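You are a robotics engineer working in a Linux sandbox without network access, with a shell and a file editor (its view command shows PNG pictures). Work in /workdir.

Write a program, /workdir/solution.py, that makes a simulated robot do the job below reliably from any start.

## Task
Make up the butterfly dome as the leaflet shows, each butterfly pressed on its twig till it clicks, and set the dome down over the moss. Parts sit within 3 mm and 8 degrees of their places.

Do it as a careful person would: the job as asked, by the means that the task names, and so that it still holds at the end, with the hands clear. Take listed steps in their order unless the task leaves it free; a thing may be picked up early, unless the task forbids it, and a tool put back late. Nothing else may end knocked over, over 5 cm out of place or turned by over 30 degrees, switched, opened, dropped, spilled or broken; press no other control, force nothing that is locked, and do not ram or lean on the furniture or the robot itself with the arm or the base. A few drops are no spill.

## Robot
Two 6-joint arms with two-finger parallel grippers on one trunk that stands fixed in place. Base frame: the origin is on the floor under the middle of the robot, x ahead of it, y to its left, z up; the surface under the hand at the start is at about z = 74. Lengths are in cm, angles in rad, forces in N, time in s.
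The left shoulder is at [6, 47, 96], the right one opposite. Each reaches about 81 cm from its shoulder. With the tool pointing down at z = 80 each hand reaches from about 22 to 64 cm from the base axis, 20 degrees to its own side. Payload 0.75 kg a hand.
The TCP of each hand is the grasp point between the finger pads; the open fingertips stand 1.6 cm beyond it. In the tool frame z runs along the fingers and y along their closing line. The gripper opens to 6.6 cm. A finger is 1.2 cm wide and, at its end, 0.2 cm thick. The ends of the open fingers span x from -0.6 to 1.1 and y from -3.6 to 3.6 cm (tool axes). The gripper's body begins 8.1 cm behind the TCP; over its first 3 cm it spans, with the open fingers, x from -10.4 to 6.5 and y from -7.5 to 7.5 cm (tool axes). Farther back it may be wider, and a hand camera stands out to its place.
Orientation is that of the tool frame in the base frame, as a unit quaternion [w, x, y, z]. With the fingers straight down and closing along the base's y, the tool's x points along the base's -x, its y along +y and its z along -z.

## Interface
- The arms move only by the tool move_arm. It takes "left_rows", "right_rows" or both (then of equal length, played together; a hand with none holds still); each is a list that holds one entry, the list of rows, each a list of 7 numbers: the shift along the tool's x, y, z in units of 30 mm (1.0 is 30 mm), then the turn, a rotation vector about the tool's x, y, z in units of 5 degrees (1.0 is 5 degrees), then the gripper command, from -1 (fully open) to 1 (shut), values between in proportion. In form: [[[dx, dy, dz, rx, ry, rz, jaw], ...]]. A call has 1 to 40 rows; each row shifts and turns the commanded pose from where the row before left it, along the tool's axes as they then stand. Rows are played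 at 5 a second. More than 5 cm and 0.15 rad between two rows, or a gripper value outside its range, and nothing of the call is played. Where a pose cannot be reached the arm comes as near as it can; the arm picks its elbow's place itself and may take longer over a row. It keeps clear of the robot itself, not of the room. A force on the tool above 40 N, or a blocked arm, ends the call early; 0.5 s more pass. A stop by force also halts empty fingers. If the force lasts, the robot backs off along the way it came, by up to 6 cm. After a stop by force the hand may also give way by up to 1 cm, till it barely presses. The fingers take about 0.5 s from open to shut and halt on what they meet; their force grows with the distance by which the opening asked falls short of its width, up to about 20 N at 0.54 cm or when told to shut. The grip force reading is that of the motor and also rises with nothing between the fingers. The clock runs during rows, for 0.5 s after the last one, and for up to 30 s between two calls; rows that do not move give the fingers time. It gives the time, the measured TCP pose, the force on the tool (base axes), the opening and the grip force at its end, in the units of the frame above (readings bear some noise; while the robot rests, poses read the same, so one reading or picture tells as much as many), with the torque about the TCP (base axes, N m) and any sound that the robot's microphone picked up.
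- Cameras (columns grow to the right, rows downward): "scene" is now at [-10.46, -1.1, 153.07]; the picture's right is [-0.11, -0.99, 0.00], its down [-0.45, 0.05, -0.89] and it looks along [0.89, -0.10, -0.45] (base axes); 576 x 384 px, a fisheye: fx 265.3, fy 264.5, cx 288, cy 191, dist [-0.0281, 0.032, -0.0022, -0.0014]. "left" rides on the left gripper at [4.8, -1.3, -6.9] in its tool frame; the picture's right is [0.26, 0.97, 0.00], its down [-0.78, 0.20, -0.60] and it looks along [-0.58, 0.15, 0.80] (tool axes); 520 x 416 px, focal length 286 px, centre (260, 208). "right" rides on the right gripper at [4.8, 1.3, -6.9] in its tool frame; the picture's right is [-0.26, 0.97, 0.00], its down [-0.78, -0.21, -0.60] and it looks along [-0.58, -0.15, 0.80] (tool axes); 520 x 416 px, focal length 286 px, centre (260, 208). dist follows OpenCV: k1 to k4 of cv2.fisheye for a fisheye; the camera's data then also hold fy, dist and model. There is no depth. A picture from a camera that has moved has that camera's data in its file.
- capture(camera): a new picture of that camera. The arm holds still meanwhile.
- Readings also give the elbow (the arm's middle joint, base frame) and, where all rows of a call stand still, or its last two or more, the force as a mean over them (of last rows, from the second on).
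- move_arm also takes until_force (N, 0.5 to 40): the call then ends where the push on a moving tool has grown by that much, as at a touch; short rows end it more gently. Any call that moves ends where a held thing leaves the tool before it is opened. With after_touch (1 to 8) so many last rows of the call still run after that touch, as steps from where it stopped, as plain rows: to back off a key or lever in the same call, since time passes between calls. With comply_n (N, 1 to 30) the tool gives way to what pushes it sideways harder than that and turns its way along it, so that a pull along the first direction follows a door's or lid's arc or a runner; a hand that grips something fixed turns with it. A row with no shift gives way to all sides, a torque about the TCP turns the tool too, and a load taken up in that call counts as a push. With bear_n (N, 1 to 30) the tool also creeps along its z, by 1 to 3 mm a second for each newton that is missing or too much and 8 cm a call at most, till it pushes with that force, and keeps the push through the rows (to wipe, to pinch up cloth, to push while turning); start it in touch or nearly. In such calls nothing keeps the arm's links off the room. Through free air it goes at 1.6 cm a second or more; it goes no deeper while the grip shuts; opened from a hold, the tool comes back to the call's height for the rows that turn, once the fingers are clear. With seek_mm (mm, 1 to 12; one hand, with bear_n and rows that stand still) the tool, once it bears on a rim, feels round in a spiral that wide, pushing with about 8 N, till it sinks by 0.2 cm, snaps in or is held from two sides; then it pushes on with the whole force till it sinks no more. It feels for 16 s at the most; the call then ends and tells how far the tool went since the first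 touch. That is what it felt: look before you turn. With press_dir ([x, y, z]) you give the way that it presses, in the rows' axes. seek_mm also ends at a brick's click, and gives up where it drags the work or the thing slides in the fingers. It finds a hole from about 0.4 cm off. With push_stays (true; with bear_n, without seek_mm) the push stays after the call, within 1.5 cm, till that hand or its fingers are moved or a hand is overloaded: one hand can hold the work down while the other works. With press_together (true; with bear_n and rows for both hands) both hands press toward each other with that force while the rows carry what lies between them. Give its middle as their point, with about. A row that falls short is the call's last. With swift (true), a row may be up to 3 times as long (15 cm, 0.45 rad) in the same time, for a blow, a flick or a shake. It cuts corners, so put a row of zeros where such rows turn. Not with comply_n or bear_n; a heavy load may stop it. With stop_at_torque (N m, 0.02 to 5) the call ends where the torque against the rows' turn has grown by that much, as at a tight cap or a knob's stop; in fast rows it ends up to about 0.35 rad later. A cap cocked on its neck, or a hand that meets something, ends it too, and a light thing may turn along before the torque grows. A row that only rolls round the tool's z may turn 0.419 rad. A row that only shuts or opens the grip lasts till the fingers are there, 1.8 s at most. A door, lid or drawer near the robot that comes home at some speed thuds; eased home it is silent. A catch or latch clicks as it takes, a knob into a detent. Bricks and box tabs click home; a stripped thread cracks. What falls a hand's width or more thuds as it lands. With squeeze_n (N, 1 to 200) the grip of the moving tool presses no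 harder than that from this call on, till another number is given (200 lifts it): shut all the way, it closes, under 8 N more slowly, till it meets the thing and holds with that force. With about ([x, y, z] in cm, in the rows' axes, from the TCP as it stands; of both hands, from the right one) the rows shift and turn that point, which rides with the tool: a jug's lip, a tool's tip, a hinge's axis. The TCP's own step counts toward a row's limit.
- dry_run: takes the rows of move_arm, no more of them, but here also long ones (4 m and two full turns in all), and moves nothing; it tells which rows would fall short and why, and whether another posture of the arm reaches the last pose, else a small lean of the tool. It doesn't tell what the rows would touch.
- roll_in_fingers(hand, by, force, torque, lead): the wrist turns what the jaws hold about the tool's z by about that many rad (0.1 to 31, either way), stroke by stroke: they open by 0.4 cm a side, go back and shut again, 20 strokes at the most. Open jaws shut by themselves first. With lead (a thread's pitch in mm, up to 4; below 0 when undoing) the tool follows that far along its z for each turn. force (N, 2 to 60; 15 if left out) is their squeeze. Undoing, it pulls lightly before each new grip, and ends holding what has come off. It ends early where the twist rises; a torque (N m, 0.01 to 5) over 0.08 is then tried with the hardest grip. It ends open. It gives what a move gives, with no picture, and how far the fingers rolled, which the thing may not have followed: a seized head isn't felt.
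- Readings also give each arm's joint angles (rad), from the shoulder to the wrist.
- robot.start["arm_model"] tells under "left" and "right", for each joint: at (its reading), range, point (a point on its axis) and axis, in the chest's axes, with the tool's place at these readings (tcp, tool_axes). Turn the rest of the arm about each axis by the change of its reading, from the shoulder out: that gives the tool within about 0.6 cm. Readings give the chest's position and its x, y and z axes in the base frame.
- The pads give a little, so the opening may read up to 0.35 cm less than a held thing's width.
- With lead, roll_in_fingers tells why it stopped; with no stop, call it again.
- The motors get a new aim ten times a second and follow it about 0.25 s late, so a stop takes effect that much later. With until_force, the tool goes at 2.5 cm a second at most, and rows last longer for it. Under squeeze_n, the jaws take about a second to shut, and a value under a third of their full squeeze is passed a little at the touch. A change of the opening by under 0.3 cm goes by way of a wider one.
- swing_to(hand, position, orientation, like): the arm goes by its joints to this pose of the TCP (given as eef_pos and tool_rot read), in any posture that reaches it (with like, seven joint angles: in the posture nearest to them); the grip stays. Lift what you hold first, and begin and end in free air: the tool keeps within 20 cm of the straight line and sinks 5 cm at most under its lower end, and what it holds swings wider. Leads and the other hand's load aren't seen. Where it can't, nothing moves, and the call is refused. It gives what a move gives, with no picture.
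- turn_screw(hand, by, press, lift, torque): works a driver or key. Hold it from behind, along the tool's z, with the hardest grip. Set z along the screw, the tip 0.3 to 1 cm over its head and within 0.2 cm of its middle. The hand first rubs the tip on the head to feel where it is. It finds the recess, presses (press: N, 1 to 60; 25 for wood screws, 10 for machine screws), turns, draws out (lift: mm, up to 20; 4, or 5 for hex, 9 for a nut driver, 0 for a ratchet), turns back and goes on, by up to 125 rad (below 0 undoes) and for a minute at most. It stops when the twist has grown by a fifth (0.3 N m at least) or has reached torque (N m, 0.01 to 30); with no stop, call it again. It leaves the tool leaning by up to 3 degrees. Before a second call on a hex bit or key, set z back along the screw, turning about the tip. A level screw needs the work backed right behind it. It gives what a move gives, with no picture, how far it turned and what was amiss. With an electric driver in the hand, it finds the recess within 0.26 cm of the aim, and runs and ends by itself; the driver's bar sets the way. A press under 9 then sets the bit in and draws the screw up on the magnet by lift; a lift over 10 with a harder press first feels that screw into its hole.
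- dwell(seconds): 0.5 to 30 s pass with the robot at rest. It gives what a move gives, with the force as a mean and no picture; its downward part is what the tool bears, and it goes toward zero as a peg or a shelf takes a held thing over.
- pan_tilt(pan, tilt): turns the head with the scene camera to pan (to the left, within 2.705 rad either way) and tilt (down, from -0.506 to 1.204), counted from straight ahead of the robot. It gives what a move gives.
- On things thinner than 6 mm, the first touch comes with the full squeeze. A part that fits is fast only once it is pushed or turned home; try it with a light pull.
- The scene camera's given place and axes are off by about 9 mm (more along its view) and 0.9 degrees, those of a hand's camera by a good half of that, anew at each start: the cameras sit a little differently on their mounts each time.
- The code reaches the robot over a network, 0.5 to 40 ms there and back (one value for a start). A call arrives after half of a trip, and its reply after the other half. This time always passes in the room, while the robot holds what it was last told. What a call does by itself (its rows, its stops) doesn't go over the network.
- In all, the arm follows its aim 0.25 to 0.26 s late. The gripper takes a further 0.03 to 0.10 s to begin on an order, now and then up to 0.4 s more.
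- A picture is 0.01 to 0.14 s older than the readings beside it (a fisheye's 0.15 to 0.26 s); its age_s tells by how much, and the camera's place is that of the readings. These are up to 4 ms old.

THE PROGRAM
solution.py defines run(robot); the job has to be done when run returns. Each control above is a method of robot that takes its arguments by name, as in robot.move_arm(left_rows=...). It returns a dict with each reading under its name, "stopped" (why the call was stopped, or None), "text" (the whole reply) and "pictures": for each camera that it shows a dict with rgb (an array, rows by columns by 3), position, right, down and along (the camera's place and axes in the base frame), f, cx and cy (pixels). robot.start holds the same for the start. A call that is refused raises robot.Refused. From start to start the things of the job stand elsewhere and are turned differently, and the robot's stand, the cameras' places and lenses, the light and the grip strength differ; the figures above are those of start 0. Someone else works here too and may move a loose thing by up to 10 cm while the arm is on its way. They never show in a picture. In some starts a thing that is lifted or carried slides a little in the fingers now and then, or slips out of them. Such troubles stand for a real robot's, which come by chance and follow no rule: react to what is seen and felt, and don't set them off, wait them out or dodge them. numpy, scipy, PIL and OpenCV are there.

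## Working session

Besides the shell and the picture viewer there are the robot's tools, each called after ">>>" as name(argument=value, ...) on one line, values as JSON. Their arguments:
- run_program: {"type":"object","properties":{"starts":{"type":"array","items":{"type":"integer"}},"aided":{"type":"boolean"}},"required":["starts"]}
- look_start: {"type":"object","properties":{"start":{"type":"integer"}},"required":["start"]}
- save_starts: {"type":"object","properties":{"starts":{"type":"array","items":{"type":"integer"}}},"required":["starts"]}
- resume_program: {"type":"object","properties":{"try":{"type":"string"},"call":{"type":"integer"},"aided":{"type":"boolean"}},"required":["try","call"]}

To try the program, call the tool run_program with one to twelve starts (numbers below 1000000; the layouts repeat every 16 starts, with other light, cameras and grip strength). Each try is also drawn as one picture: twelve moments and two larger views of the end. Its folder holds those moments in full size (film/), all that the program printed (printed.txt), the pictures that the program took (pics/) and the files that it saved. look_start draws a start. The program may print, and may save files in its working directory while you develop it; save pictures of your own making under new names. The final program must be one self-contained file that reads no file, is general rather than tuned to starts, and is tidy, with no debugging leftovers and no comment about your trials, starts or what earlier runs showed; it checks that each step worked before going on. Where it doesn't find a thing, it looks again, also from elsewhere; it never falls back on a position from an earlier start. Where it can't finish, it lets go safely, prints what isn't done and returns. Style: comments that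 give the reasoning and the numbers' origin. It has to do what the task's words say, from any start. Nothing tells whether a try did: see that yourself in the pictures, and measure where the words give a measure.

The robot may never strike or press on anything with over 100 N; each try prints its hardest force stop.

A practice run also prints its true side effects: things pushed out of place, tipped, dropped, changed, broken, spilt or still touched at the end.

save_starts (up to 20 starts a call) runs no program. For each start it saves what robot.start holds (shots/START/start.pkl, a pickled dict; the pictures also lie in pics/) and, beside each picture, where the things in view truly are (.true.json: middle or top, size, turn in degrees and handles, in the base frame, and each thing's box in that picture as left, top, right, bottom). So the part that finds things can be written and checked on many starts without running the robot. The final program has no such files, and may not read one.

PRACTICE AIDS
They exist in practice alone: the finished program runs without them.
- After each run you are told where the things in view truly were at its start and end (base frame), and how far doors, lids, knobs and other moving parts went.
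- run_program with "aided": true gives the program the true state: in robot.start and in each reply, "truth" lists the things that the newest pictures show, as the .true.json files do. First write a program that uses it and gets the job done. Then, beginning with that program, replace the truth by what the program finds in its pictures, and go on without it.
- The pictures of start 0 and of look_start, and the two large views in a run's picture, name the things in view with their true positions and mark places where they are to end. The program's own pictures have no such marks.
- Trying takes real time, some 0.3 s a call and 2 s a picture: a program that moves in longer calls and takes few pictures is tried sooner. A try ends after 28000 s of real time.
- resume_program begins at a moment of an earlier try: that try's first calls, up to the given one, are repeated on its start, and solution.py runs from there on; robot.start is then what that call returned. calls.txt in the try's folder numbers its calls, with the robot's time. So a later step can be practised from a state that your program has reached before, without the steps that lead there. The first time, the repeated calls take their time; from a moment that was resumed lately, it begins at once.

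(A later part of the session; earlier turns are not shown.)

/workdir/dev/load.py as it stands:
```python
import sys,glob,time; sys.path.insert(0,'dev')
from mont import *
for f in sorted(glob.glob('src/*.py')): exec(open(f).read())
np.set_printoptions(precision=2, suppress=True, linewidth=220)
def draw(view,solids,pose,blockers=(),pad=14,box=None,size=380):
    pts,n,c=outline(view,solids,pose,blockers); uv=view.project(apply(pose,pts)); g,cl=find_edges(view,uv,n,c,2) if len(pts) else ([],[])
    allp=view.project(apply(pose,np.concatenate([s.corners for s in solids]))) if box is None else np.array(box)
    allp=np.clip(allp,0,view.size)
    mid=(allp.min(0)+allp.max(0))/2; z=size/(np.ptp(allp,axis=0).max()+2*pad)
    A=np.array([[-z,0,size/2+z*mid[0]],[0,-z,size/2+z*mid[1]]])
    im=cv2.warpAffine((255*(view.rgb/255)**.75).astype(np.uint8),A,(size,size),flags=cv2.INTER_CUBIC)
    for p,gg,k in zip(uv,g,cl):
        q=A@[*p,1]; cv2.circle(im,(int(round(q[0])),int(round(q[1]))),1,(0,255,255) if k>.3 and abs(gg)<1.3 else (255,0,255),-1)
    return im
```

```bash
cd /workdir && cat src/e_space.py src/f_look.py src/g_find.py
```

```text
# ---------------------------------------------------------------- getting about

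class Space:
    """What is known to be where, and how the arms get about in it."""

    def __init__(self, robot):
        self.robot = robot
        self.arms = [Arm(self.call, robot.start, side) for side in ("left", "right")]
        self.base = None
        self.things = []
        self.heard = ""

    def call(self, control, **arguments):
        """Use a control. An arm at rest creeps, so both are read from every reply."""
        try:
            reply = getattr(self.robot, control)(**arguments)
        except self.robot.Refused as refusal:
            for arm in self.arms:
                arm.lose_track()
            raise Failed(f"the robot refused {control}: {refusal}") from None
        self.heard += " ".join(line for line in reply["text"].splitlines() if line.startswith("heard"))
        if control != "capture":
            for arm in self.arms:
                arm.read(reply)
        return reply

    def other(self, arm):
        return self.arms[arm is self.arms[0]]

    def nearest_arms(self, place):
        return sorted(self.arms, key=lambda arm: length(place - arm.shoulder))

    def standing(self, without=()):
        return [thing for thing in self.things if thing not in [*without, *(arm.load for arm in self.arms)]]

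    def obstacles(self, without=(), caution=True):
        """(pose, blocks) of all that is in the way; with caution, also of where something may be."""
        found = [(thing.pose, thing.kind.blocks) for thing in self.standing(without)]
        if self.base:
            found.append((self.base.pose, BASE.blocks + HOLDERS + [CLEATS]))
        if caution:
            # The robot's own platform, which it won't let a hand near, and the shelves over the table.
            found.append((np.eye(4), [block(1, 0, 86, (16, 90)), block(1, 130, 200, (30, 90), (95, 0))]))
            if not any(thing.kind is DOME for thing in self.things):  # it is 17.6 over the table, somewhere
                found.append((np.eye(4), [block(300, 0, TABLE_Z + 17.6)]))
            if self.base:
                found.append((self.base.pose, SURROUNDINGS))
        return found

    def gaps(self, middles, radii, obstacles, arm=None):
        """For each set of balls, how far it is from the obstacles and from an arm, up to 4."""
        gaps = np.full(len(middles), 4.0)
        if not len(middles):
            return gaps
        low, high = middles.min(0), middles.max(0)
        for pose, shapes in obstacles:
            back = inverse(pose)
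            for shape in shapes:  # only the balls that come near it at all are worked out
                near = block_gap(shape, apply(back, (low + high) / 2)) < length(high - low) / 2 + radii + 4
                if near.any():
                    gap = block_gap(shape, apply(back, middles[:, near])) - radii[near]
                    gaps = np.minimum(gaps, gap.min(axis=1))
        for middle, radius in zip(*arm.balls(arm.joints)) if arm else ():
            gaps = np.minimum(gaps, np.min(length(middles - middle) - radii, axis=1) - radius)
        return gaps

    def point_gaps(self, points, obstacles):
        return self.gaps(points[:, None], np.zeros(1), obstacles)

    def clearance(self, arm, joints, opening=None, without=(), alone=False):
        """For each set of joint angles, how far the arm is from all else; alone, not counting the other arm."""
        middles, radii = arm.balls(joints, opening)
        gaps = self.gaps(middles, radii, self.obstacles(without))
        if self.base:  # the thin fingertips may come right down to the ground
            gaps = np.minimum(gaps, self.gaps(middles, radii - (radii < 0.4), [(self.base.pose, GROUND)]))
        # The robot keeps its arms some centimetres apart by itself, and would stop short.
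        return gaps if alone else np.minimum(gaps, self.gaps(middles, radii + 3, [], self.other(arm)))

    def route(self, arm, goal):
        """A way by the joints to the goal, and its want of room.

        As far as needed, the shoulder lifts the hand at both ends, and the elbow folds to draw it in as well.
        """
        best = None
        heights = arm.pose_at(np.array([arm.wish, goal]))[:, 2, 3]
        for rise, *folds in [(0, 0, 0), *itertools.product((0.06, 0.12, 0.2, 0.3, 0.45, 0.65), *[(0, 0.45, 0.8)] * 2)]:
            rises = np.maximum(rise - (heights - heights.min()) / 120, 0)
            first, last = [arm.wish, goal] + rises[:, None] * [(0, -1, fold, 0, 0, 0) for fold in folds]
            stops, way = [arm.wish, first, last, goal], [arm.wish]
            if first[4] * last[4] < 0:  # a straight wrist can't follow other joints' moves, so they wait till it's past
                straight = first + (last - first) * first[4] / (first[4] - last[4])
                stops[2:2] = [straight + np.sign(end[4]) * np.diag(LOWEST)[4] for end in (first, last)]
            for start, end in zip(stops, stops[1:]):
                # At most 0.04 rad a row at the long links (3 cm), and 0.11 rad for all joints together.
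                change = np.abs(end - start)
                rows = int(np.ceil(max(length(change[:3] * [1, 1, 0.6]) / 0.04, change.sum() / 0.11)))
                way += list(np.linspace(start, end, rows + 1)[1:])
            way = np.array(way)
            gaps, places = self.clearance(arm, way), arm.pose_at(way)[:, :3, 3]
            # A moving hand strays by up to 2.5; near the way's ends it can't have more room than they have.
            needed = np.minimum.reduce([np.full(len(way), 2.5)] + [
                gaps[end] - 0.2 + 0.25 * length(places - places[end]) for end in (0, -1)])
            want = np.max(needed - gaps) + 10 * np.any(way[:, 2] > max(HIGHEST[2], *way[[0, -1], 2]))
            if best is None or want < best[1]:
                best = way, want
            if want <= 0:
                break
        return best

    def travel(self, arm, goal):
        way, want = self.route(arm, goal)
        if want > 0 and goal is not arm.parked and not self.other(arm).load and self.park(self.other(arm)):
            way, want = self.route(arm, goal)
        if want > 1.5:
            raise Failed(f"the {arm.side} arm has no free way")
        arm.trim = np.zeros(6)
        arm.follow(way, rest=1)
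        if length(arm.pose[:3, 3] - arm.pose_at(goal)[:3, 3]) > 2.5 or np.abs(arm.joints - goal).max() > 0.5:
            arm.lose_track()
            raise Failed(f"the {arm.side} arm didn't get where it was sent")
        arm.trim = np.clip(0.5 * (goal - arm.joints), -0.03, 0.03) * arm.on_track
        if not arm.on_track and self.clearance(arm, arm.joints[None])[0] > 3:
            arm.regain_track()

    def park(self, arm):
        """Get an arm out of the way. Tells whether it had to move."""
        away = length(arm.wish - arm.parked) > 0.2 or not arm.on_track
        if away:
            self.travel(arm, arm.parked)
        return away


# ---------------------------------------------------------------- looking

SIGHT = unit(np.array([0, -0.25, 1]))  # in a hand's picture, the middle of what its fingers leave free
WIDE = (24, 18, 12, 8, 5, 3, 2, 2)  # search widths for a fit from a poor guess
HOLDER_SOLIDS = [block_solid(shape) for shape in HOLDERS]
# Where the left hand looks to calibrate itself; the right one mirrors it. Each stop is a point in the base's
# frame, the distance, and slope and heading in degrees. The far stops also show the whole board; the near
# ones are like the postures of the work, and safe only once it is known where the parts stand.
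FAR_STOPS = [(0, 0, 30, 60, 0), (0, 0, 27, 50, 50), (0, 0, 27, 55, -50), (-16, 3, 32, 75, -20),
             (-14, 19, 34, 75, 20), (-2, 28, 34, 65, 60), (8, 22, 34, 65, -10), (10, 6, 32, 60, 10)]
NEAR_STOPS = [(0, 0, 17, 35, 0), (0, 0, 18, 50, 25)]


def spread(turn, shift, spin=None):
    return np.array([turn, turn, turn if spin is None else spin, shift, shift, shift])


def pose_gap(poses, pose):
    return np.concatenate([rotvec(poses[..., :3, :3] @ pose[:3, :3].T), poses[..., :3, 3] - pose[:3, 3]], axis=-1)


def weights_of(fit, floor):
    """A matrix that scales a pose's gap to a fit by the fit's certainty, which is never better than the floor."""
    doubt = inverse(fit.information + 1e-6 * np.eye(6)) + np.diag(floor ** 2)
    return np.linalg.cholesky(inverse(doubt)).T


class Eyes(Space):
    """Finds the base, calibrates the arms on it, and finds and measures the parts."""

    def snap(self, arm):
        picture = self.call("capture", camera=arm.side)["pictures"][arm.side]
        arm.reading = camera_pose(picture) @ inverse(arm.given_mount)
        view = View(picture, np.eye(4))
        view.arm, view.motors, view.opening = arm, arm.motors, arm.opening
        self.orient(view)
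        other = self.other(arm)
        view.blockers.append((other.pose, finger_solids(other.opening, 0.08)))
        return view

    def orient(self, view):
        """Give a hand's view its pose by the present calibration, and balance its colours on the board."""
        arm = view.arm
        tool = arm.pose_at(view.motors + arm.errors[:6])
        view.pose, view.blockers = tool @ arm.mount, [(tool, finger_solids(view.opening, 0.08))]
        spots = apply(self.base.pose, [(x, y, BOARD) for x in range(-14, 13, 2) for y in range(-30, 31, 2)
                                       if np.hypot(x, y) > 11])
        colours = sample(view.rgb, view.project(spots[view.sees(spots)]))
        colours = colours[(colours[:, 2] > 0.85 * colours[:, 0]) & (colours[:, 1] > 70)]  # not wood, not a hand
        if len(colours) > 15:  # the brighter part of it is out of the shadows
            arm.board_rgb = np.median(colours[colours[:, 1] >= np.quantile(colours[:, 1], 0.3)], axis=0)
        view.balance(arm.board_rgb)

    def look(self, arm, target, distance, slope, heading=None, across=None, without=()):
        """Take a picture of a point from as near as can be to this distance and slope (down from level).

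        The line of sight is to be turned by `heading` from the arm's own, or to cross the heading `across` squarely.
        """
        natural = np.arctan2(*(target - arm.shoulder)[1::-1])
        headings, tilts, stretches = (grid.ravel() for grid in np.meshgrid(
            natural + np.radians(np.arange(-90, 91, 10)), np.radians(np.arange(-30, 71, 7)), [1, 1.2, 1.45, 1.8, 2.3]))
        turns = tool_turn(headings, tilts)
        reach = apply(arm.mount, distance * stretches[:, None] * SIGHT)
        joints = arm.solve(make_pose(target - np.einsum("nij,nj->ni", turns, reach), turns))
        stretches, joints = stretches[slack(joints) > 0], joints[slack(joints) > 0]
        eyes = (arm.pose_at(joints) @ arm.mount)[:, :3, 3]
        rays = unit(target - eyes)
        headings = np.arctan2(rays[:, 1], rays[:, 0])
        cost = np.log(stretches) + 1.5 * np.abs(np.arcsin(-rays[:, 2]) - slope) + 0.03 * length(joints - arm.wish)
        if heading is not None:
            cost += np.abs(wrap(headings - natural - heading))
        if across is not None:
            cost += 2 * np.cos(headings - across) ** 2
        sight = target - rays[:, None] * np.arange(1.5, distance - 4, 0.8)[:, None]
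        seen = self.gaps(sight, np.zeros(sight.shape[1]), self.obstacles(without, caution=False), self.other(arm))
        cost += 1.5 * np.clip(0.6 - seen, 0, 1)
        cost[self.clearance(arm, joints, OPEN) < 1.5] = np.inf
        arm.jaw = OPEN
        for best in np.argsort(cost)[:8]:
            if np.isfinite(cost[best]) and self.route(arm, joints[best])[1] <= 0:
                self.travel(arm, joints[best])
                return self.snap(arm)
        raise Unreachable(f"the {arm.side} hand has nowhere to look from")

    def blockers(self, place, without=()):
        """(pose, solids) of what may hide a place."""
        found = [(thing.pose, thing.kind.solids) for thing in self.things
                 if thing not in without and length(thing.mark - place) < 20]
        return found + [(self.base.pose, [BASE.solids[0], *HOLDER_SOLIDS])] * (self.base not in without)

    def fit(self, views, kind, guess, doubt, without=(), **options):
        blockers = self.blockers(guess[:3, 3], [self.base] if kind is BASE else without)
        return Fit(views, kind.solids, guess, doubt, blockers + [(guess, [GLASS])] * (kind is DOME), **options)

    def find_base(self):
        """Roughly, with the head camera: the patch of moss green that is as large as the moss."""
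        for pan, tilt in ((0, 0.9), (0.4, 0.8), (-0.4, 0.8), (0, 0.6)):
            self.call("pan_tilt", pan=pan, tilt=tilt)
            picture = self.call("capture", camera="scene")["pictures"]["scene"]
            view = View(picture, camera_pose(picture))
            grey = np.median(view.rgb[view.rgb.sum(axis=2) > 200], axis=0)  # walls and board are nearly grey
            view.balance(grey * BOARD_RGB / BOARD_RGB[1])
            fits = []
            for middle, area in view.blobs("moss"):
                place = view.at_height(middle, TABLE_Z - TABLE)
                expected = cv2.contourArea(cv2.convexHull(view.project(BASE.patch + place).astype(np.float32)))
                if 0.5 < area / expected < 1.5 and length(place[:2]) < 80:
                    fits.append(Fit([view], BASE.solids[:1], make_pose(place), np.array([0.01] * 3 + [2, 2, 0.1])))
            best = max(fits, key=lambda fit: fit.share, default=None)
            if best and best.share > 0.5:
                self.base = Thing(BASE, make_pose(best.pose[:3, 3]))
                return
        raise Failed("the mossy base is nowhere to be seen")

    def sight_base(self, view):
        """Note in a view where the base and the hand's own fingertips are, in the camera's frame."""
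        places = [view.at_height(middle, self.base.pose[2, 3]) for middle, area in view.blobs("moss") if area > 1500]
        turns = [about(2, yaw) @ self.base.pose[:3, :3] for yaw in (0, -0.3, 0.3)]
        guesses = [self.base.pose] + [make_pose(place, turn) for place in places for turn in turns
                                      if length(place - self.base.mark) < 10]
        view.sightings = {}
        fit = max((Fit([view], BASE.solids, guess, spread(0.05, 2, 0.2), reaches=(25, 20, 16, 12, 12, 8, 5, 3, 2, 2))
                   for guess in guesses), key=lambda fit: fit.share)
        if fit.share > 0.65 and fit.counts[0] > 200:
            view.sightings["base"] = inverse(view.pose) @ fit.pose, weights_of(fit, spread(0.002, 0.05))
        tool, view.blockers = view.blockers[0][0], []
        fit = Fit([view], finger_solids(view.opening)[:2], tool, spread(0.01, 0.5), frame=tool,
                  blockers=[(tool, finger_solids(view.opening, 0.5)[2:])], reaches=(45, 35, 25, 20, 16, 12, 8, 5, 3, 2, 2))
        if fit.share > 0.8:
            view.sightings["fingers"] = inverse(view.pose) @ fit.pose, weights_of(fit, spread(0.02, 0.1))

    def calibrate(self, views):
        """Find the arms' errors and the base's pose that explain all sightings, and pose the views anew."""
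        # How far off they may be: joints, camera turn, camera place, shoulder (from the task's figures).
        doubts = np.r_[[0.01] * 3, [0.04] * 3, [0.007] * 3, [0.5] * 3, [0.3] * 3]
        start = np.r_[self.arms[0].errors, self.arms[1].errors,
                      self.base.pose[:2, 3], TABLE_Z - TABLE, yaw_of(self.base.pose)]

        def misfits(values):
            self.arms[0].errors, self.arms[1].errors = values[:15], values[15:30]
            base = make_pose(values[30:33], about(2, values[33]))
            rows = [values[:30] / np.tile(doubts, 2), (values[30:] - start[30:]) / [2, 2, 0.05, 0.3]]
            for view in views:
                camera = view.arm.pose_at(view.motors + view.arm.errors[:6]) @ view.arm.mount
                for what, (seen, weights) in view.sightings.items():
                    rows.append(weights @ (pose_gap(camera @ seen, base) if what == "base"
                                           else pose_gap(view.arm.mount @ seen, np.eye(4))))
            return np.concatenate(rows)

        best = least_squares(misfits, start, loss="soft_l1", f_scale=3, x_scale="jac").x
        self.arms[0].errors, self.arms[1].errors = best[:15], best[15:30]
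        self.move_base(make_pose(best[30:33], about(2, best[33])), np.inf)
        for arm, before in zip(self.arms, (start[:6], start[15:21])):
            arm.wish = arm.wish + arm.errors[:6] - before
        for view in views:
            self.orient(view)

    def survey(self, arms, stops, views=()):
        """Calibrate the arms on the base from these stops and the earlier views. Gives all the views."""
        views = list(views)
        for arm in arms:
            self.park(self.other(arm))
            for x, y, distance, slope, heading in stops:
                target = apply(self.base.pose, [x, arm.sign * y, 0])
                with contextlib.suppress(Unreachable):
                    views.append(self.look(arm, target, distance, slope * DEG, arm.sign * heading * DEG))
                    self.sight_base(views[-1])
                    self.calibrate(views)
            if sum("base" in view.sightings for view in views if view.arm is arm) < 2:
                raise Failed(f"the {arm.side} hand can't make out the base")
        return views

    def move_base(self, pose, reach):
        """Give the base a new pose, and with it all that stands within reach of its middle."""
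        change = pose @ inverse(self.base.pose)
        for thing in self.standing() + [self.base]:
            if length(thing.pose[:2, 3] - pose[:2, 3]) < reach:
                thing.pose = change @ thing.pose

    def register(self, views):
        """The base sits loosely: measure it anew, then take up what is left of each camera's error on it."""
        fit = self.fit(views, BASE, self.base.pose, np.array([1e-4, 1e-4, 0.03, 0.2, 0.2, 1e-3]))
        if fit.share > 0.5:
            self.move_base(fit.pose, 7)
        for view in views:
            fit = self.fit([view], BASE, self.base.pose, spread(0.003, 0.1))
            if fit.share > 0.5:
                view.pose = self.base.pose @ inverse(fit.pose) @ view.pose


# ---------------------------------------------------------------- finding the parts

KIT = [DOME, CRYSTAL, TOADSTOOL, TOADSTOOL, LONG_TWIG, LONG_TWIG, SHORT_TWIG, SHORT_TWIG, YELLOW, PINK, BLUE, ORANGE]


def cover(views, kind, poses):
    """For each pose, how well the inside of a part's outline has the part's colours."""
    total = 0
    for solid in kind.solids:
        points = apply(poses, solid.middle + 0.75 * (solid.corners[::1 + len(solid.corners) // 20] - solid.middle))
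        for view in views:
            own, main = (sample(view.mask(colour), view.project(points)) for colour in (solid.colour, kind.colour))
            total += np.maximum(own, 0.7 * main).mean(axis=1)  # a piece may be hidden behind the main one
    return total / len(kind.solids)


def guesses(views, kind, place):
    """For each way a part can rest at about this place, the three most promising headings."""
    # Half hidden, a long part looks shifted along its axis.
    marks = kind.mark + np.outer([0, -0.15, 0.15, -0.3, 0.3], UP) * np.ptp(kind.patch[:, 2])
    for rest in kind.rests:
        turns = about(2, np.arange(0, 360 if lean_of(rest) > 0.1 else max(kind.symmetry, 1), 15) * DEG) @ rest
        poses = np.array([make_pose(place - turns @ mark, turns) for mark in marks])
        covers = cover(views, kind, poses.reshape(-1, 4, 4)).reshape(len(marks), -1)
        best = covers.max(axis=0)
        peaks = np.flatnonzero((best >= np.roll(best, 1)) & (best >= np.roll(best, -1)))
        for peak in peaks[np.argsort(-best[peaks])[:3]]:
            yield poses[np.argmax(covers[:, peak]), peak]


class Finder(Eyes):
    """Keeps track of the kit's parts, wherever they stand or lie."""

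    def missing(self):
        return collections.Counter(KIT) - collections.Counter(thing.kind for thing in self.things)

    def hotspots(self, views, kind):
        """Places that have a kind's colour in most of the views that show them, and their votes.

        They are sought along the line of sight of each patch, where it would be about as large as the part.
        """
        lowest = min((rest @ kind.mark)[2] - (kind.corners @ rest[2]).min() for rest in kind.rests)
        heights = self.base.pose[2, 3] + TABLE + lowest + np.arange(-0.5, 13, 0.25)[:, None]
        size = ConvexHull(kind.patch).area / 4  # the mean area of a convex body's shadow
        places = [np.zeros((0, 3))]
        for view in views:
            for middle, area in view.blobs(kind.colour):
                line = view.at_height(middle, heights)
                share = area * (length(line - view.pose[:3, 3]) / view.focal[0]) ** 2 / size
                places.append(line[(share > 0.15) & (share < 5)])
        places = np.concatenate(places)
        # Not on the leaflet's pictures or in the baskets, and not in a thing that is known.
        known = [(thing.pose, thing.kind.blocks) for thing in self.standing() + [self.base]]
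        places = places[(length(places - self.base.mark) < 55)
                        & (self.point_gaps(places * [1, 1, 0] + TABLE_Z * UP, [(self.base.pose, SURROUNDINGS)]) > -2)
                        & (self.point_gaps(places, known) > 0.25)]
        votes = np.zeros(len(places))
        for view in views:
            votes += view.sees(places) * (1.6 * sample(view.patches(kind.colour), view.project(places)) - 0.6)
        return places[votes > 1.3], votes[votes > 1.3]

    def could_rest(self, kind, pose):
        """Whether a part in this pose neither floats nor is sunk deeper than its peg, to within a fit's error."""
        ground, corners = [(self.base.pose, GROUND + BASE.blocks)], apply(pose, kind.corners)
        return (self.point_gaps(corners[kind.corners[:, 2] >= PEG], ground).min() > -0.5
                and self.point_gaps(corners, ground + self.obstacles(caution=False)).min() < 0.8)

    def recognise(self, views, kinds, place):
        """The part, of one of these kinds, whose outline fits best at this place, if any fits."""
        views = sorted((view for view in views if view.sees(place[None], self.blockers(place))[0]),
                       key=lambda view: length(view.pose[:3, 3] - place))[:6]
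        best, most = None, 0
        for kind in kinds if len(views) > 1 else ():
            for guess in guesses(views, kind, place):
                upright = lean_of(guess) < 0.1
                fit = self.fit(views, kind, guess, spread(0.01 if upright else 0.2, 0.8, 0.3), frame=make_pose(place))
                if (fit.evidence > most and np.sum((fit.shares > 0.5) & (fit.hits > 15)) > 1
                        and (upright or lean_of(fit.pose) > 0.3) and self.could_rest(kind, fit.pose)):
                    best, most = Thing(kind, fit.pose), fit.evidence
        if best and best.kind.colour == "bark" and lean_of(best.pose) > 0.3:
            best.pose = self.right_way_round(views, best)
        return best

    def right_way_round(self, views, twig):
        """A lying twig's ends differ by less than the views do among themselves, so each view weighs them alone."""
        def evidence(pose):
            return sum(self.fit([view], twig.kind, pose, spread(0.03, 0.2), reaches=(5, 3, 2, 2)).evidence
                       for view in views)

        return max((twig.pose @ turn @ make_pose(slide * UP) for turn in (np.eye(4), end_for_end(twig.kind))
                    for slide in np.linspace(-1.2, 1.2, 7)), key=evidence)

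    def search(self, views):
        """Find in these views whatever is missing."""
        for colour in dict.fromkeys(kind.colour for kind in self.missing()):
            kinds = [kind for kind in dict.fromkeys(KIT) if kind.colour == colour]
            places, votes = self.hotspots(views, kinds[-1])
            for _ in range(14):
                if not len(places) or not any(self.missing()[kind] for kind in kinds):
                    break
                near = length(places - places[np.argmax(votes)]) < 2
                thing = self.recognise(views, kinds, np.median(places[near & (votes > 0.75 * votes.max())], axis=0))
                if thing:
                    near |= self.point_gaps(places, [(thing.pose, thing.kind.blocks)]) < 0.8
                    if self.missing()[thing.kind] and all(length(thing.mark - known.mark) > 1 for known in self.things):
                        self.things.append(thing)
                places, votes = places[~near], votes[~near]

    def hunt(self, hints):
        """Look for what is missing: from all sides where it was last, and then all over the table."""
        stops = [(arm, hint, heading) for hint in hints for arm in self.nearest_arms(hint) for heading in (0, 45, -45)]
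        for arm in self.arms:
            stops += [(arm, apply(self.base.pose, [x, arm.sign * y, BOARD]), 30 * (-1) ** (x + y // 16))
                      for x, y in itertools.product((-23, -12, -1, 12), (2, 18, 34))]
        views = []
        for count, (arm, target, heading) in enumerate(stops, 1):
            if not self.missing():
                return
            self.park(self.other(arm))
            with contextlib.suppress(Unreachable):
                views.append(self.look(arm, target, 32, 65 * DEG, heading * DEG))
            if count % 3 == 0:
                self.search(views)
```

```bash
cd /workdir && cat src/h0_plan.py src/h1_work.py
```

```text
# ---------------------------------------------------------------- choosing grips

SPARE = 1.0  # how much wider than a part the fingers open
BACK = 5.5  # from this far back along the fingers, the hand's camera has the part in full view
HOVER = 2.2  # how high over all that is near its seat a part arrives
# Bare spots of the board, in the base's frame, where a part may be set down to be gripped anew.
SPOTS = [(-13, 0), (-13, 7), (-13, -7), (12, 0), (12, 7), (-6, 20.5), (0, 30), (-13, 29), (7, -21)]
# No grip can turn a part all the way over. Set down halfway, it drops onto its side, and can be taken from there.
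HALFWAY = [about(1, 90 * DEG), about(1, -90 * DEG)]


def backed(poses, distance):
    return poses @ make_pose(np.multiply.outer(distance, -UP))


def raised(poses, height):
    return shifted(poses, height * UP)


def gripping(kind, pose, holds):
    """Where the tool grips a part: so far back along the fingers that their tips stay 0.2 over what it lies on."""
    tools = pose @ holds
    tips = apply(tools, [(x, y, FINGER[0, 0]) for x in FINGER[0, 1:3] for y in (-1.5, 1.5)])
    want = apply(pose, kind.corners)[:, 2].min() + 0.2 - tips[..., 2].min(axis=-1)
    return backed(tools, np.clip(want / np.maximum(-tools[..., 2, 2], 0.3), 0, 0.7))


class Grips:
    """All ways to hold a kind of part; `holds` are the poses of the tool in the part's frame."""

    def __init__(self, kind):
        table = np.array([(*point, width, heading, liking, tilt) for *point, width, headings, liking in kind.grips
                          for heading in headings
                          for tilt in [*range(-60, 44, 5), *range(44, 66, 2), *range(66, 290, 8)]])
        self.points, (self.widths, headings, liking, tilts) = table[:, :3], table[:, 3:].T
        turns = tool_turn(headings * DEG, tilts * DEG)
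        self.holds = make_pose(self.points - turns @ PAD, turns)
        self.central = length(self.points[:, :2]) < 0.3  # only these will do to press a part home
        # Tilted by 30 degrees, the hand's camera sees the part's foot and its seat best.
        self.liking = liking / (1 + np.abs(tilts - 30) / 200)
        alike = np.c_[self.points, tilts, headings % (kind.symmetry or 1)]
        self.groups = np.unique(alike, axis=0, return_inverse=True)[1].ravel()

    def best_alike(self, merits):
        """For each grip, the best merit among those that differ from it only by the part's symmetry."""
        best = np.zeros(self.groups.max() + 1)
        np.maximum.at(best, self.groups, merits)
        return best[self.groups]


class Seat:
    """Where a part belongs: at a pose on the base or on a twig.

    The part has to come straight down from `clear` above it, and fits closely for the last `depth` of that.
    Then the hand is commanded on by up to `push`; each cm of that is some 5 N.
    """

    def __init__(self, name, kind, pose, step=0, holder=None, depth=0, clear=1, push=0.4):
        self.name, self.kind, self.pose, self.step, self.holder = name, kind, pose, step, holder
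        self.depth, self.clear, self.push = depth, max(depth, clear), push
        self.thing, self.clicked, self.pressings = None, False, 0


Move = collections.namedtuple("Move", "merit arm thing hold width seat")


class Planner(Finder):
    """Chooses the arm and the grip for taking a part to a seat."""

    def __init__(self, robot):
        super().__init__(robot)
        self.spoiled = []  # poses of the tool at which a grip came to nothing

    def goal(self, seat):
        holder = (seat.holder.thing if seat.holder else self.base).pose
        return make_pose(holder[:3, 3], swing(UP, holder[:3, 2]) @ self.base.pose[:3, :3]) @ seat.pose

    def merit(self, arm, tools, width, lift, thing):
        """How good these poses of the tool are to take hold at or to let go at; at 0 they won't do."""
        stages = np.stack([tools, backed(tools, 2), backed(tools, BACK), raised(tools, lift / 2), raised(tools, lift)])
        joints = arm.solve(stages, arm.solve(tools)[:, 4] < 0)
        room = np.minimum(slack(joints).min(axis=0), 1.2 - np.ptp(joints[..., 3], axis=0))
        gap = np.where(room > 0, 4.0, -4)
        for stage in joints:
            live = gap > -0.5
            gap[live] = np.minimum(gap[live], self.clearance(arm, stage[live], width + SPARE, [thing], alone=True))
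        roomy = np.tanh(np.maximum(gap, 0) / 0.7) + 0.04 * np.clip(gap + 0.5, 0, 0.5)  # brushing past is a last resort
        for pose in self.spoiled if len(tools) else ():
            roomy *= np.where(length(pose_gap(tools, pose) * spread(2.5, 0.5)) < 1, 0.5, 1)
        # A joint near its end steers less well, and at its very end can't make up for a part that has swung.
        handy = np.interp(room, (0, 0.06, 0.2), (0.2, 0.8, 1))
        return roomy * handy * (1 - 0.07 * np.abs(joints[0, :, 3]))

    def merits(self, arm, thing, grips, pose, lift, wanted=True):
        """The merit of each wanted grip on a part in this pose.

        The fingers must point down and close about level, and not on what lies beneath the rest of the part.
        """
        tools = gripping(thing.kind, pose, grips.holds)
        wanted = (wanted & (np.abs(tools[:, 2, 1]) < 0.4) & (tools[:, 2, 2] < -0.15)
                  & ((grips.points - thing.kind.mark) @ pose[2, :3] > -0.5))
        merits = np.zeros(len(tools))
        for width in set(grips.widths[wanted]):
            these = wanted & (grips.widths == width)
            merits[these] = self.merit(arm, tools[these], width, lift, thing)
        return merits * (1 - 2 * np.abs(tools[:, 2, 1]))

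    def stopovers(self, thing, rests=None):
        """Seats on free spots, for a part resting in one of the given ways or else in a steady one."""
        kind, seats = thing.kind, []
        balls, obstacles = load_balls(kind, np.eye(4)), self.obstacles([thing])
        for spot, rest, yaw in itertools.product(SPOTS, rests or kind.steady, range(0, 360, 20)):
            if lean_of(rest) > 0.1 or yaw < max(kind.symmetry, 1):
                turn = about(2, yaw * DEG) @ rest
                corners = kind.corners @ turn.T
                foot = np.r_[(corners.min(0) + corners.max(0))[:2] / 2, corners[:, 2].min()]
                pose = make_pose([*spot, BOARD] - foot, turn)
                if np.all(self.point_gaps(apply(self.base.pose @ pose, balls[:, :3]), obstacles) > balls[:, 3] + 0.5):
                    seats.append(Seat("stopover", kind, pose))
        return seats

    def plan(self, thing, seat):
        """The best move of a part: to its seat or, where no one grip suits both places, to a stopover."""
        grips = Grips(thing.kind)
        here = np.array([self.merits(arm, thing, grips, thing.pose, 3) for arm in self.arms]) * grips.liking
        there = np.array([grips.best_alike(self.merits(arm, thing, grips, self.goal(seat), seat.clear + HOVER))
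                          for arm in self.arms]) * grips.central

        def best_move(merits, target):
            side, index = np.unravel_index(np.argmax(merits), merits.shape)
            return Move(merits.max(), self.arms[side], thing, grips.holds[index], grips.widths[index], target)

        best = best_move(here * there, seat)
        detour = 0.3  # gripping twice is worth so much less than gripping once
        if best.merit >= 0.8 * detour * here.max() * there.max():
            return best
        wanted = [grips.best_alike(merits) > 0.3 * here.max() for merits in here] | (there > 0.3 * there.max())
        upside_down = lean_of(thing.pose) > 2
        for stopover in self.stopovers(thing, thing.kind.steady + HALFWAY * int(upside_down)):
            stop = np.array([self.merits(arm, thing, grips, self.goal(stopover), 3, some)
                             for arm, some in zip(self.arms, wanted)])
            onward = detour * max(np.max(stop * grips.liking * there), 0.05 * upside_down)
            move = best_move(here * [grips.best_alike(merits) for merits in stop] * onward, stopover)
            best = max(best, move, key=lambda move: move.merit)
        return best


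# ---------------------------------------------------------------- picking and placing

# Where to aim, try after try: outward from the shoulder and across that. Pressed, a foot slides outward, so
# the aim is short; a mouth catches it from 0.13 off, so later tries are spread that far against a steady error.
AIMS = [(-0.05, 0), (-0.05, 0), (-0.12, 0.12), (-0.12, -0.12), (-0.25, 0), (0.05, 0.1), (0.05, -0.1)]


class Hands(Planner):
    """Picks up parts and seats them."""

    def grasp(self, arm, thing, hold, width):
        self.park(self.other(arm))
        arm.jaw, arm.width = width + SPARE, width
        self.travel(arm, arm.solve(backed(gripping(thing.kind, thing.pose, hold), BACK)))
        fit = self.fit([self.snap(arm)], thing.kind, thing.pose, np.array([0.02, 0.02, 0.1, 0.3, 0.3, 0.08]), [thing],
                       frame=make_pose(thing.mark), reaches=WIDE)
        if fit.share < 0.4:
            raise Failed(f"the {thing.kind.name} isn't where it was")
        thing.pose = fit.pose
        for distance in (3.5, 2.0, 0.8, 0):
            arm.glide(backed(gripping(thing.kind, thing.pose, hold), distance), 0.5)
        arm.set_jaw(0, squeeze_n=6)  # softly first, so that the first finger to touch doesn't flick it away
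        arm.set_jaw(0, squeeze_n=200)
        if abs(arm.opening + 0.15 - width) > 0.6:
            raise Failed(f"the fingers closed to {arm.opening:.1f} on the {thing.kind.name}")
        arm.load, arm.grip = thing, inverse(arm.pose) @ thing.pose
        if thing.kind is CRYSTAL and arm.opening < 1.52:  # so narrow only with two flats turned to the pads
            askew = wrap(np.arctan2(arm.grip[1, 1], arm.grip[1, 0]) - 30 * DEG, 60 * DEG)
            arm.grip = arm.grip @ make_pose([0, 0, 0], about(2, askew))

    @staticmethod
    def lift(arm):
        """Raise the hand straight up by 3, or as far as it reaches."""
        start = arm.pose
        with contextlib.suppress(Unreachable):
            for height in (0.6, 1.5, 3):
                arm.glide(raised(start, height), 0.3)

    def release(self, arm):
        """Open the fingers a little, and draw them back clear of the part."""
        arm.relax()
        if arm.load:
            arm.load.pose, arm.load = arm.pose @ arm.grip, None
        if arm.jaw == 0:
            arm.set_jaw(min(max(arm.width, arm.opening) + SPARE, OPEN))
        start = arm.pose
        try:
            for distance in (0.8, 2.2, BACK):
                arm.glide(raised(backed(start, distance), 0.15 * distance), 0.5)
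        except Unreachable:
            self.lift(arm)

    def measure_grip(self, arm, views):
        """See how the part sits in the fingers. They fix it across the pads, but it may slide or swing in them."""
        thing, pads = arm.load, arm.pose @ make_pose(PAD)
        doubt = np.array([0.04, 0.1, 0.04, 0.25, 0.1, 0.25])
        fit = self.fit(views, thing.kind, arm.pose @ arm.grip, doubt, [thing], frame=pads)
        if fit.shares.mean() < 0.65:
            slides = [make_pose([0.8 * x, 0, 0.8 * z], about(1, 0.25 * turn))
                      for x, z, turn in np.vstack([np.eye(3), -np.eye(3), np.zeros(3)])]
            best = max((self.fit(views, thing.kind, pads @ slide @ make_pose(-PAD) @ arm.grip, 2 * doubt, [thing],
                                 frame=pads, reaches=WIDE) for slide in slides), key=lambda fit: fit.shares.mean())
            fit = best if best.shares.mean() > fit.shares.mean() + 0.1 / len(views) else fit
        if fit.shares.max() < 0.3 or not arm.holds:
            raise Failed(f"the {thing.kind.name} can't be made out in the fingers")
        thing.pose = fit.pose
        if thing.kind.symmetry < 360:  # its outline hardly tells how it is turned about its axis
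            thing.pose = aligned(arm.pose @ arm.grip, fit.pose)
        arm.grip = inverse(arm.pose) @ thing.pose

    def watch(self, arm, seat):
        """Look at the held part and its seat with both hands."""
        views = [self.snap(arm), self.snap(self.other(arm))]
        arm.load.pose = arm.pose @ arm.grip
        self.register(views)
        self.measure_grip(arm, views)
        if seat.holder:
            self.refit(views, seat.holder.thing, spread(0.03, 0.05))

    def refit(self, views, thing, doubt, share=0.4):
        fit = self.fit(views, thing.kind, thing.pose, doubt, [thing])
        if fit.share > share:
            thing.pose = fit.pose
        return fit.share > share

    def seated_tools(self, arm, seat, step):
        """The poses of the tool that have the held part in its seat; a round part goes in any way round."""
        spins = np.arange(0, 360, seat.kind.symmetry or step) * DEG
        return self.goal(seat) @ make_pose([0, 0, 0], about(2, spins)) @ inverse(arm.grip)

    def seated_tool(self, arm, seat):
        tools = self.seated_tools(arm, seat, 0.2)
        return tools[np.argmin(length(pose_gap(tools, arm.pose)[:, :3]))]

    def approach(self, arm, seat):
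        """The merit of the best way to put the part in a seat as it is held, and the tool's pose above that."""
        tools = self.seated_tools(arm, seat, 5)
        merits = self.merit(arm, tools, arm.width, seat.clear + HOVER, arm.load)
        return merits.max(), raised(tools[np.argmax(merits)], seat.clear + HOVER)

    def bring(self, arm, seat):
        merit, tool = self.approach(arm, seat)
        if merit <= 0:
            raise Failed(f"the {seat.kind.name} can't be put there as it is held")
        self.park(self.other(arm))
        self.travel(arm, arm.solve(tool))

    def set_down(self, arm, seat):
        tool = self.seated_tool(arm, seat)
        for level in (2.2, 1.4, 0.8, 0.5):
            arm.glide(raised(tool, level), 0.3)
        arm.take_up()
        self.press(arm, tool, seat)

    def post_watcher(self, arm, seat):
        """Set the other hand to look at the seat from the side, across the carrying hand's line of sight."""
        mouth = self.goal(seat)[:3, 3] + seat.depth * UP
        heading = np.arctan2(*(mouth - (arm.pose @ arm.mount)[:3, 3])[1::-1])
        if seat.kind is DOME:
            self.look(self.other(arm), mouth + 5 * UP, 26, 35 * DEG, across=heading, without=self.things)
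        else:
            self.look(self.other(arm), mouth + 0.5 * UP, 17, (20 if seat.holder else 35) * DEG, across=heading)

    def aim_at(self, arm, seat, aside):
        """Lower the part till it is just over its seat's mouth, by eye. Gives the tool's pose to press on to."""
        tool = self.seated_tool(arm, seat)
        for level in np.arange(seat.depth + 0.8, self.offset(arm, tool)[2] + 0.2, 0.6)[::-1]:
            for _ in range(4):  # the dome passes the wings with only 0.5 to spare
                arm.glide(raised(tool, level), 0.2)
                if length(self.offset(arm, tool)[:2]) < 0.3:
                    break
        self.watch(arm, seat)
        tool = self.seated_tool(arm, seat)
        tool = shifted(tool, about(2, arm.joints[0]) @ [*aside, 0])
        # The joints move in steps of about 0.1 at the hand, so a glide ends within 0.08 only by luck.
        for level in np.linspace(0.6, 0.3, 6):
            arm.glide(raised(tool, seat.depth + level))
            arm.take_up()
            if length(self.offset(arm, tool)[:2]) < 0.08:
                break
        return tool

    def insert(self, arm, seat):
        """Press the part home: a butterfly till it clicks, any other till it is seen down. On the rim, aim anew."""
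        self.post_watcher(arm, seat)
        for aside in AIMS:
            self.watch(arm, seat)
            if lean_of(arm.load.pose) > 0.35:
                raise Failed(f"the {seat.kind.name} has swung in the fingers")
            if self.in_mouth(arm.load, seat):
                tool = self.seated_tool(arm, seat)
                arm.glide(raised(tool, self.offset(arm, tool)[2]))
            else:
                tool = self.aim_at(arm, seat, aside)
            self.press(arm, tool, seat)
            if self.has_clicked(seat):
                return
            if not seat.holder and self.offset(arm, tool)[2] < seat.depth / 2:
                self.watch(arm, seat)
                if self.in_mouth(arm.load, seat) and self.misfit(arm.load, seat)[2, 3] < 0.3:
                    return
            arm.relax()
            arm.glide(raised(arm.pose, seat.depth + HOVER - self.offset(arm, tool)[2]), 0.3)
        raise Failed(f"the {arm.load.kind.name} won't go home")

    def has_clicked(self, seat):
        seat.clicked |= seat.holder is not None and "snap" in self.heard
        return seat.clicked

    @staticmethod
    def offset(arm, tool):
        """By the readings, where the held part's foot is from where it would be with the tool in this pose."""
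        return apply(arm.pose, arm.grip[:3, 3]) - apply(tool, arm.grip[:3, 3])

    def press(self, arm, tool, seat):
        """Go down in small steps till the part clicks or stays behind the command."""
        level, self.heard = self.offset(arm, tool)[2], ""
        while "snap" not in self.heard:
            offset = self.offset(arm, tool)
            if offset[2] > seat.depth + 0.1:  # in the air, where only friction holds it back
                enough = 1.5
            elif offset[2] > 0.6 * seat.depth > 0:  # on the rim: only as hard as slides it down a chamfer
                enough = 1.0
            else:  # in its seat; at the bottom only a butterfly needs more than a touch
                enough = seat.push if offset[2] > 0.1 or seat.holder else min(seat.push, 0.7)
            if offset[2] - level > enough or offset[2] < -PEG:
                return
            arm.nudge(np.r_[-0.35 * offset[:2], -0.25])
            level -= 0.25

    def check(self, thing, seat):
        """With the fingers off it, measure a part in its seat. Tells whether it is to be seen there."""
        views = [self.snap(arm) for arm in self.arms]
        if not seat.depth:  # it may have rolled or settled
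            return self.refit(views, thing, np.array([0.05, 0.05, 0.2, 0.5, 0.5, 0.1]), 0.65)
        thing.pose = aligned(thing.pose, self.goal(seat))
        self.register(views)
        if seat.holder:
            self.refit(views, seat.holder.thing, spread(0.03, 0.05))
        return self.refit(views, thing, spread(0.05, 0.2))

    def misfit(self, thing, seat):
        return inverse(self.goal(seat)) @ thing.pose

    def in_mouth(self, thing, seat):
        gap = self.misfit(thing, seat)
        return length(gap[:2, 3]) < 0.7 and gap[2, 3] < 0.6 * seat.depth and lean_of(gap) < 0.35

    def sits(self, thing, seat):
        """Whether a part is within the task's 0.3 cm and 8 degrees of its seat."""
        gap = self.misfit(thing, seat)
        turn = length(rotvec(gap[:3, :3])) if thing.kind.symmetry == 360 else lean_of(gap)
        return length(gap[:3, 3]) < 0.3 and turn < 8 * DEG
```

```bash
cd /workdir && cat dev/debug.py dev/drops.py dev/tr.sh dev/show.py && ls runs | tail -30
```

```text
# ======== development only ========
import pickle, time, traceback, sys
np.set_printoptions(precision=2, suppress=True, linewidth=200)
_LOGF=open('trace.txt','w'); _VIEWS=[]; _FITS=[]; _STATE={'truth':[], 't':0}
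def say(*a): print('%.0f'%_STATE['t'],*a,file=_LOGF,flush=True)
def _wrap(cls,name,after=None,before=None):
    f=getattr(cls,name,None)
    if f is None: return
    def g(self,*a,**k):
        if before: before(self,*a,**k)
        t=time.process_time(); r=f(self,*a,**k); _STATE['dt']=time.process_time()-t
        if after: after(self,r,*a,**k)
        return r
    setattr(cls,name,g)
def _pose(P): return f"{P[:3,3]} lean {np.degrees(lean_of(P)):.1f} yaw {np.degrees(yaw_of(P)):.0f}"
def _truth(kind,P):
    c=apply(P,(kind.corners.min(0)+kind.corners.max(0))/2); T=[t for t in _STATE['truth'] if kind.name in t['name'] and 'board' not in t['name'] and 'leaflet' not in t['name']]
    if not T: return ''
    t=min(T,key=lambda t:length(t['centre']-c)); return f"| truth err {c-t['centre']} tilt {t['tilt']} yaw {t['yaw']+90}"
def _snap(self,v,arm):
    v.n=len(_VIEWS); _VIEWS.append(dict(png=cv2.imencode('.png',v.rgb.astype(np.uint8))[1],side=arm.side,motors=arm.motors,opening=arm.opening,pose=v.pose,board=arm.board_rgb,hands=[(a.pose,a.opening) for a in (arm,self.other(arm))],truth=_STATE['truth'],t=_STATE['t']))
    say('  snap',v.n,arm.side,'eye',v.pose[:3,3])
def _orient(self,r,v):
    if hasattr(v,'n'): _VIEWS[v.n].update(pose=v.pose,board=v.arm.board_rgb,hands=[(v.blockers[0][0],v.opening)])
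def _fit(self,f,views,kind,guess,doubt,without=(),**k):
    if _STATE.get('quiet'): return
    _FITS.append(dict(views=[(v.n,v.pose) for v in views],kind=kind.name,guess=guess,pose=f.pose,doubt=doubt,opts=k,base=self.base.pose,others=[(t.kind.name,t.pose) for t in self.things if t not in without]))
    if kind is BASE and len(views)==1 and f.share>.6: return
    say('  fit',len(_FITS)-1,kind.name,f.shares,f.counts,_pose(f.pose),'moved',f.pose[:3,3]-guess[:3,3],_truth(kind,f.pose) if kind is not BASE else '')
def _glide(self,r,goal,step=.5):
    p=self.grip[:3,3] if self.load else PAD
    say('    glide',self.side[0],'to',apply(goal,p),'miss(r,t,z mm)',(about(2,-self.wish[0])@(apply(self.pose,p)-apply(goal,p))*10).round(1),'F',_STATE['reply'][self.side+'_force'],'w',self.opening,'call',_STATE.get('n'))
def _tool(T): return f"{T[:3,3]} tilt {np.degrees(np.arcsin(-T[2,0])):.0f} head {np.degrees(np.arctan2(-T[0,1],T[1,1])):.0f}"
_wrap(Eyes,'snap',_snap); _wrap(Eyes,'orient',_orient); _wrap(Eyes,'fit',_fit); _wrap(Arm,'glide',_glide)
_wrap(Arm,'set_jaw',lambda s,r,o,**k:say('    jaw',round(o,2),'->',s.opening,_STATE['reply'][s.side+'_grasp_force'],'call',_STATE.get('n')))
_wrap(Space,'travel',lambda s,r,a,g:say('  travel',a.side,_tool(a.pose_at(g)),'miss',a.pose[:3,3]-a.pose_at(g)[:3,3],'q',g,'call',_STATE.get('n')))
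_wrap(Eyes,'calibrate',lambda s,r,V:say('  cal',list(V[-1].sightings),np.degrees(V[-1].arm.errors[:9]),V[-1].arm.errors[9:],_pose(s.base.pose),'%.1fs'%_STATE['dt']))
_wrap(Planner,'plan',lambda s,r,t,seat,*a,**k:say('PLAN',seat.name,'from',t.mark,'%.2f'%r.merit,r.arm.side,_tool(t.pose@r.hold),r.seat.name[:8],'%.1fs'%_STATE['dt']))
_wrap(Arm,'nudge',lambda s,r,d:say('    nudge',d,'foot',apply(s.pose,s.grip[:3,3] if s.load else PAD),'F',_STATE['reply'][s.side+'_force'],'w',s.opening,'call',_STATE.get('n')))
_wrap(Hands,'check',lambda s,r,t,seat:say('CHECK',seat.name,r,_pose(inverse(s.goal(seat))@t.pose)))
for _n in ('lift',): setattr(Hands,_n,lambda s,a,f=getattr(Hands,_n):f(a))
for _n in ('grasp','lift','release','bring','set_down','post_watcher','insert','press'): _wrap(Hands,_n,before=lambda s,*a,_n=_n,**k:say(_n.upper(),'call',_STATE.get('n')))
_wrap(Hands,'watch',lambda s,r,a,seat,*x,**k:say('  WATCH offset',s.misfit(a.load,seat)[:3,3],'lean %.1f'%np.degrees(lean_of(a.load.pose))))
def _finit(s,*a): say('FAILED',*a); Exception.__init__(s,*a)
Failed.__init__=_finit
_wrap(Finder,'search',lambda s,r,v:(_STATE.update(quiet=0,base=s.base.pose),say('SEARCH',[x.n for x in v],'missing',[k.name for k in s.missing()],'%.0fs'%_STATE['dt']),[say('   found',t.kind.name,_pose(t.pose)) for t in s.things if t not in _STATE['had']]),lambda s,v:_STATE.update(quiet=1,had=list(s.things)))
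_wrap(Job,'forget',lambda s,r,t:say('FORGET',t.kind.name))
class _Robot:
    def __init__(s,r): s.r=r; _STATE['n']=0
    def __getattr__(s,n):
        f=getattr(s.r,n)
        if n in('start','Refused'): return f
        def g(**k):
            _STATE['n']+=1; r=f(**k)
            if n=='capture':
                _STATE['truth']=r.get('truth',[])
                if k['camera']=='scene': _STATE.setdefault('scene',[]).append(r['pictures']['scene'])
            else:
                _STATE['reply']=r; _STATE['t']=r['time']
                x=[l for l in r['text'].split('\n') if not l.startswith(('stops so','left_','right_','chest','head ','time','left joints','right joints'))]
                if x: say('  TEXT',str(x)[:400])
            return r
        return g
_run=run
def run(robot):
    try: _run(_Robot(robot))
    except Exception: say(traceback.format_exc()); print(traceback.format_exc()[-600:])
    finally: pickle.dump((_VIEWS,_FITS,_STATE.get('scene'),_STATE.get('base')),open('log.pkl','wb')); say('cpu',time.process_time())

# ======== development only: let parts fall on purpose ========
_rng=None; _dropped=set()
_travel=Space.travel
def _travel_drop(self,arm,goal):
    global _rng
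    if _rng is None: _rng=np.random.default_rng(int(abs(self.robot.start['left_force'][0]*1000+self.robot.start['right_eef_pos'][0]*7919)))
    t=arm.load
    if t and t not in _dropped and t.kind is not DOME:
        _dropped.add(t)
        if _rng.random()<DROP.get(t.kind.name.split()[-1],0):
            way,_=self.route(arm,goal); k=max(2,int(len(way)*_rng.uniform(0.02,SHARE)))
            arm.trim=np.zeros(6); arm.follow(way[:k],rest=1)
            say('DROP',t.kind.name,(arm.pose@arm.grip)[:3,3])
            arm.set_jaw(arm.width+.5); arm.set_jaw(0)
    return _travel(self,arm,goal)
Space.travel=_travel_drop
_leaflet=leaflet
def leaflet(): 
    L=_leaflet(); return [L[i] for i in ONLY]
#!/bin/bash
# tr.sh RUN from to
awk -v a=${2:-0} -v b=${3:-99999} '$1>=a && $1<=b' runs/$1/trace.txt | grep -v -E " snap [0-9]" | sed -e 's/miss(r,t,z mm)/m/; s/  */ /g; s/F \[[^]]*\]//' | cut -c1-${4:-165}
exec(open('dev/load.py').read())
import pickle
KINDS={k.name:k for k in (BASE,CRYSTAL,TOADSTOOL,LONG_TWIG,SHORT_TWIG,YELLOW,PINK,BLUE,ORANGE,DOME)}
def load(run):
    return pickle.load(open(f'runs/{run}/log.pkl','rb'))
def mkview(d,pose=None):
    v=View(dict(rgb=cv2.imdecode(d['png'],1),f=d.get('f',285.9),cx=260,cy=208),d['pose'] if pose is None else pose,[(p,finger_solids(o,.08)) for p,o in d['hands']]); v.balance(d['board']); return v
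if __name__=='__main__' and len(sys.argv)>2:
    V,F,S=load(sys.argv[1])[:3]; ims=[]
    for a in sys.argv[2:]:
        if a[0]=='v': ims.append(cv2.resize(cv2.imdecode(V[int(a[1:])]['png'],1)[::-1,::-1],(380,380))); continue
        f=F[int(a)]
        for n,p in f['views']:
            im=draw(mkview(V[n],p),KINDS[f['kind']].solids,f['pose'],[(q,KINDS[k].solids) for k,q in f['others']]+([(f['base'],BASE.solids[:1])] if f['kind']!='base' else []))
            cv2.putText(im,f'{a} v{n}',(4,16),0,.5,(255,255,0),1); ims.append(im)
    while len(ims)%4: ims.append(ims[0]*0)
    cv2.imwrite('tmp/show.png',np.vstack([np.hstack(ims[i:i+4]) for i in range(0,len(ims),4)])[...,::-1])
021_start13
021_start14
021_start15
021_start3
021_start7
021_start8
022_start11
022_start12
022_start13
022_start18
022_start20
022_start21
022_start22
022_start25
022_start26
022_start35
022_start39
022_start47
023_start48
023_start49
023_start50
023_start51
023_start52
023_start54
023_start56
023_start57
023_start58
023_start59
023_start62
023_start63
```

```bash
cd /workdir && cat src/*.py dev/debug.py > solution.py && python3 -c "import solution" && cp -r src tmp/src_run024
```

```text
(no output)
```

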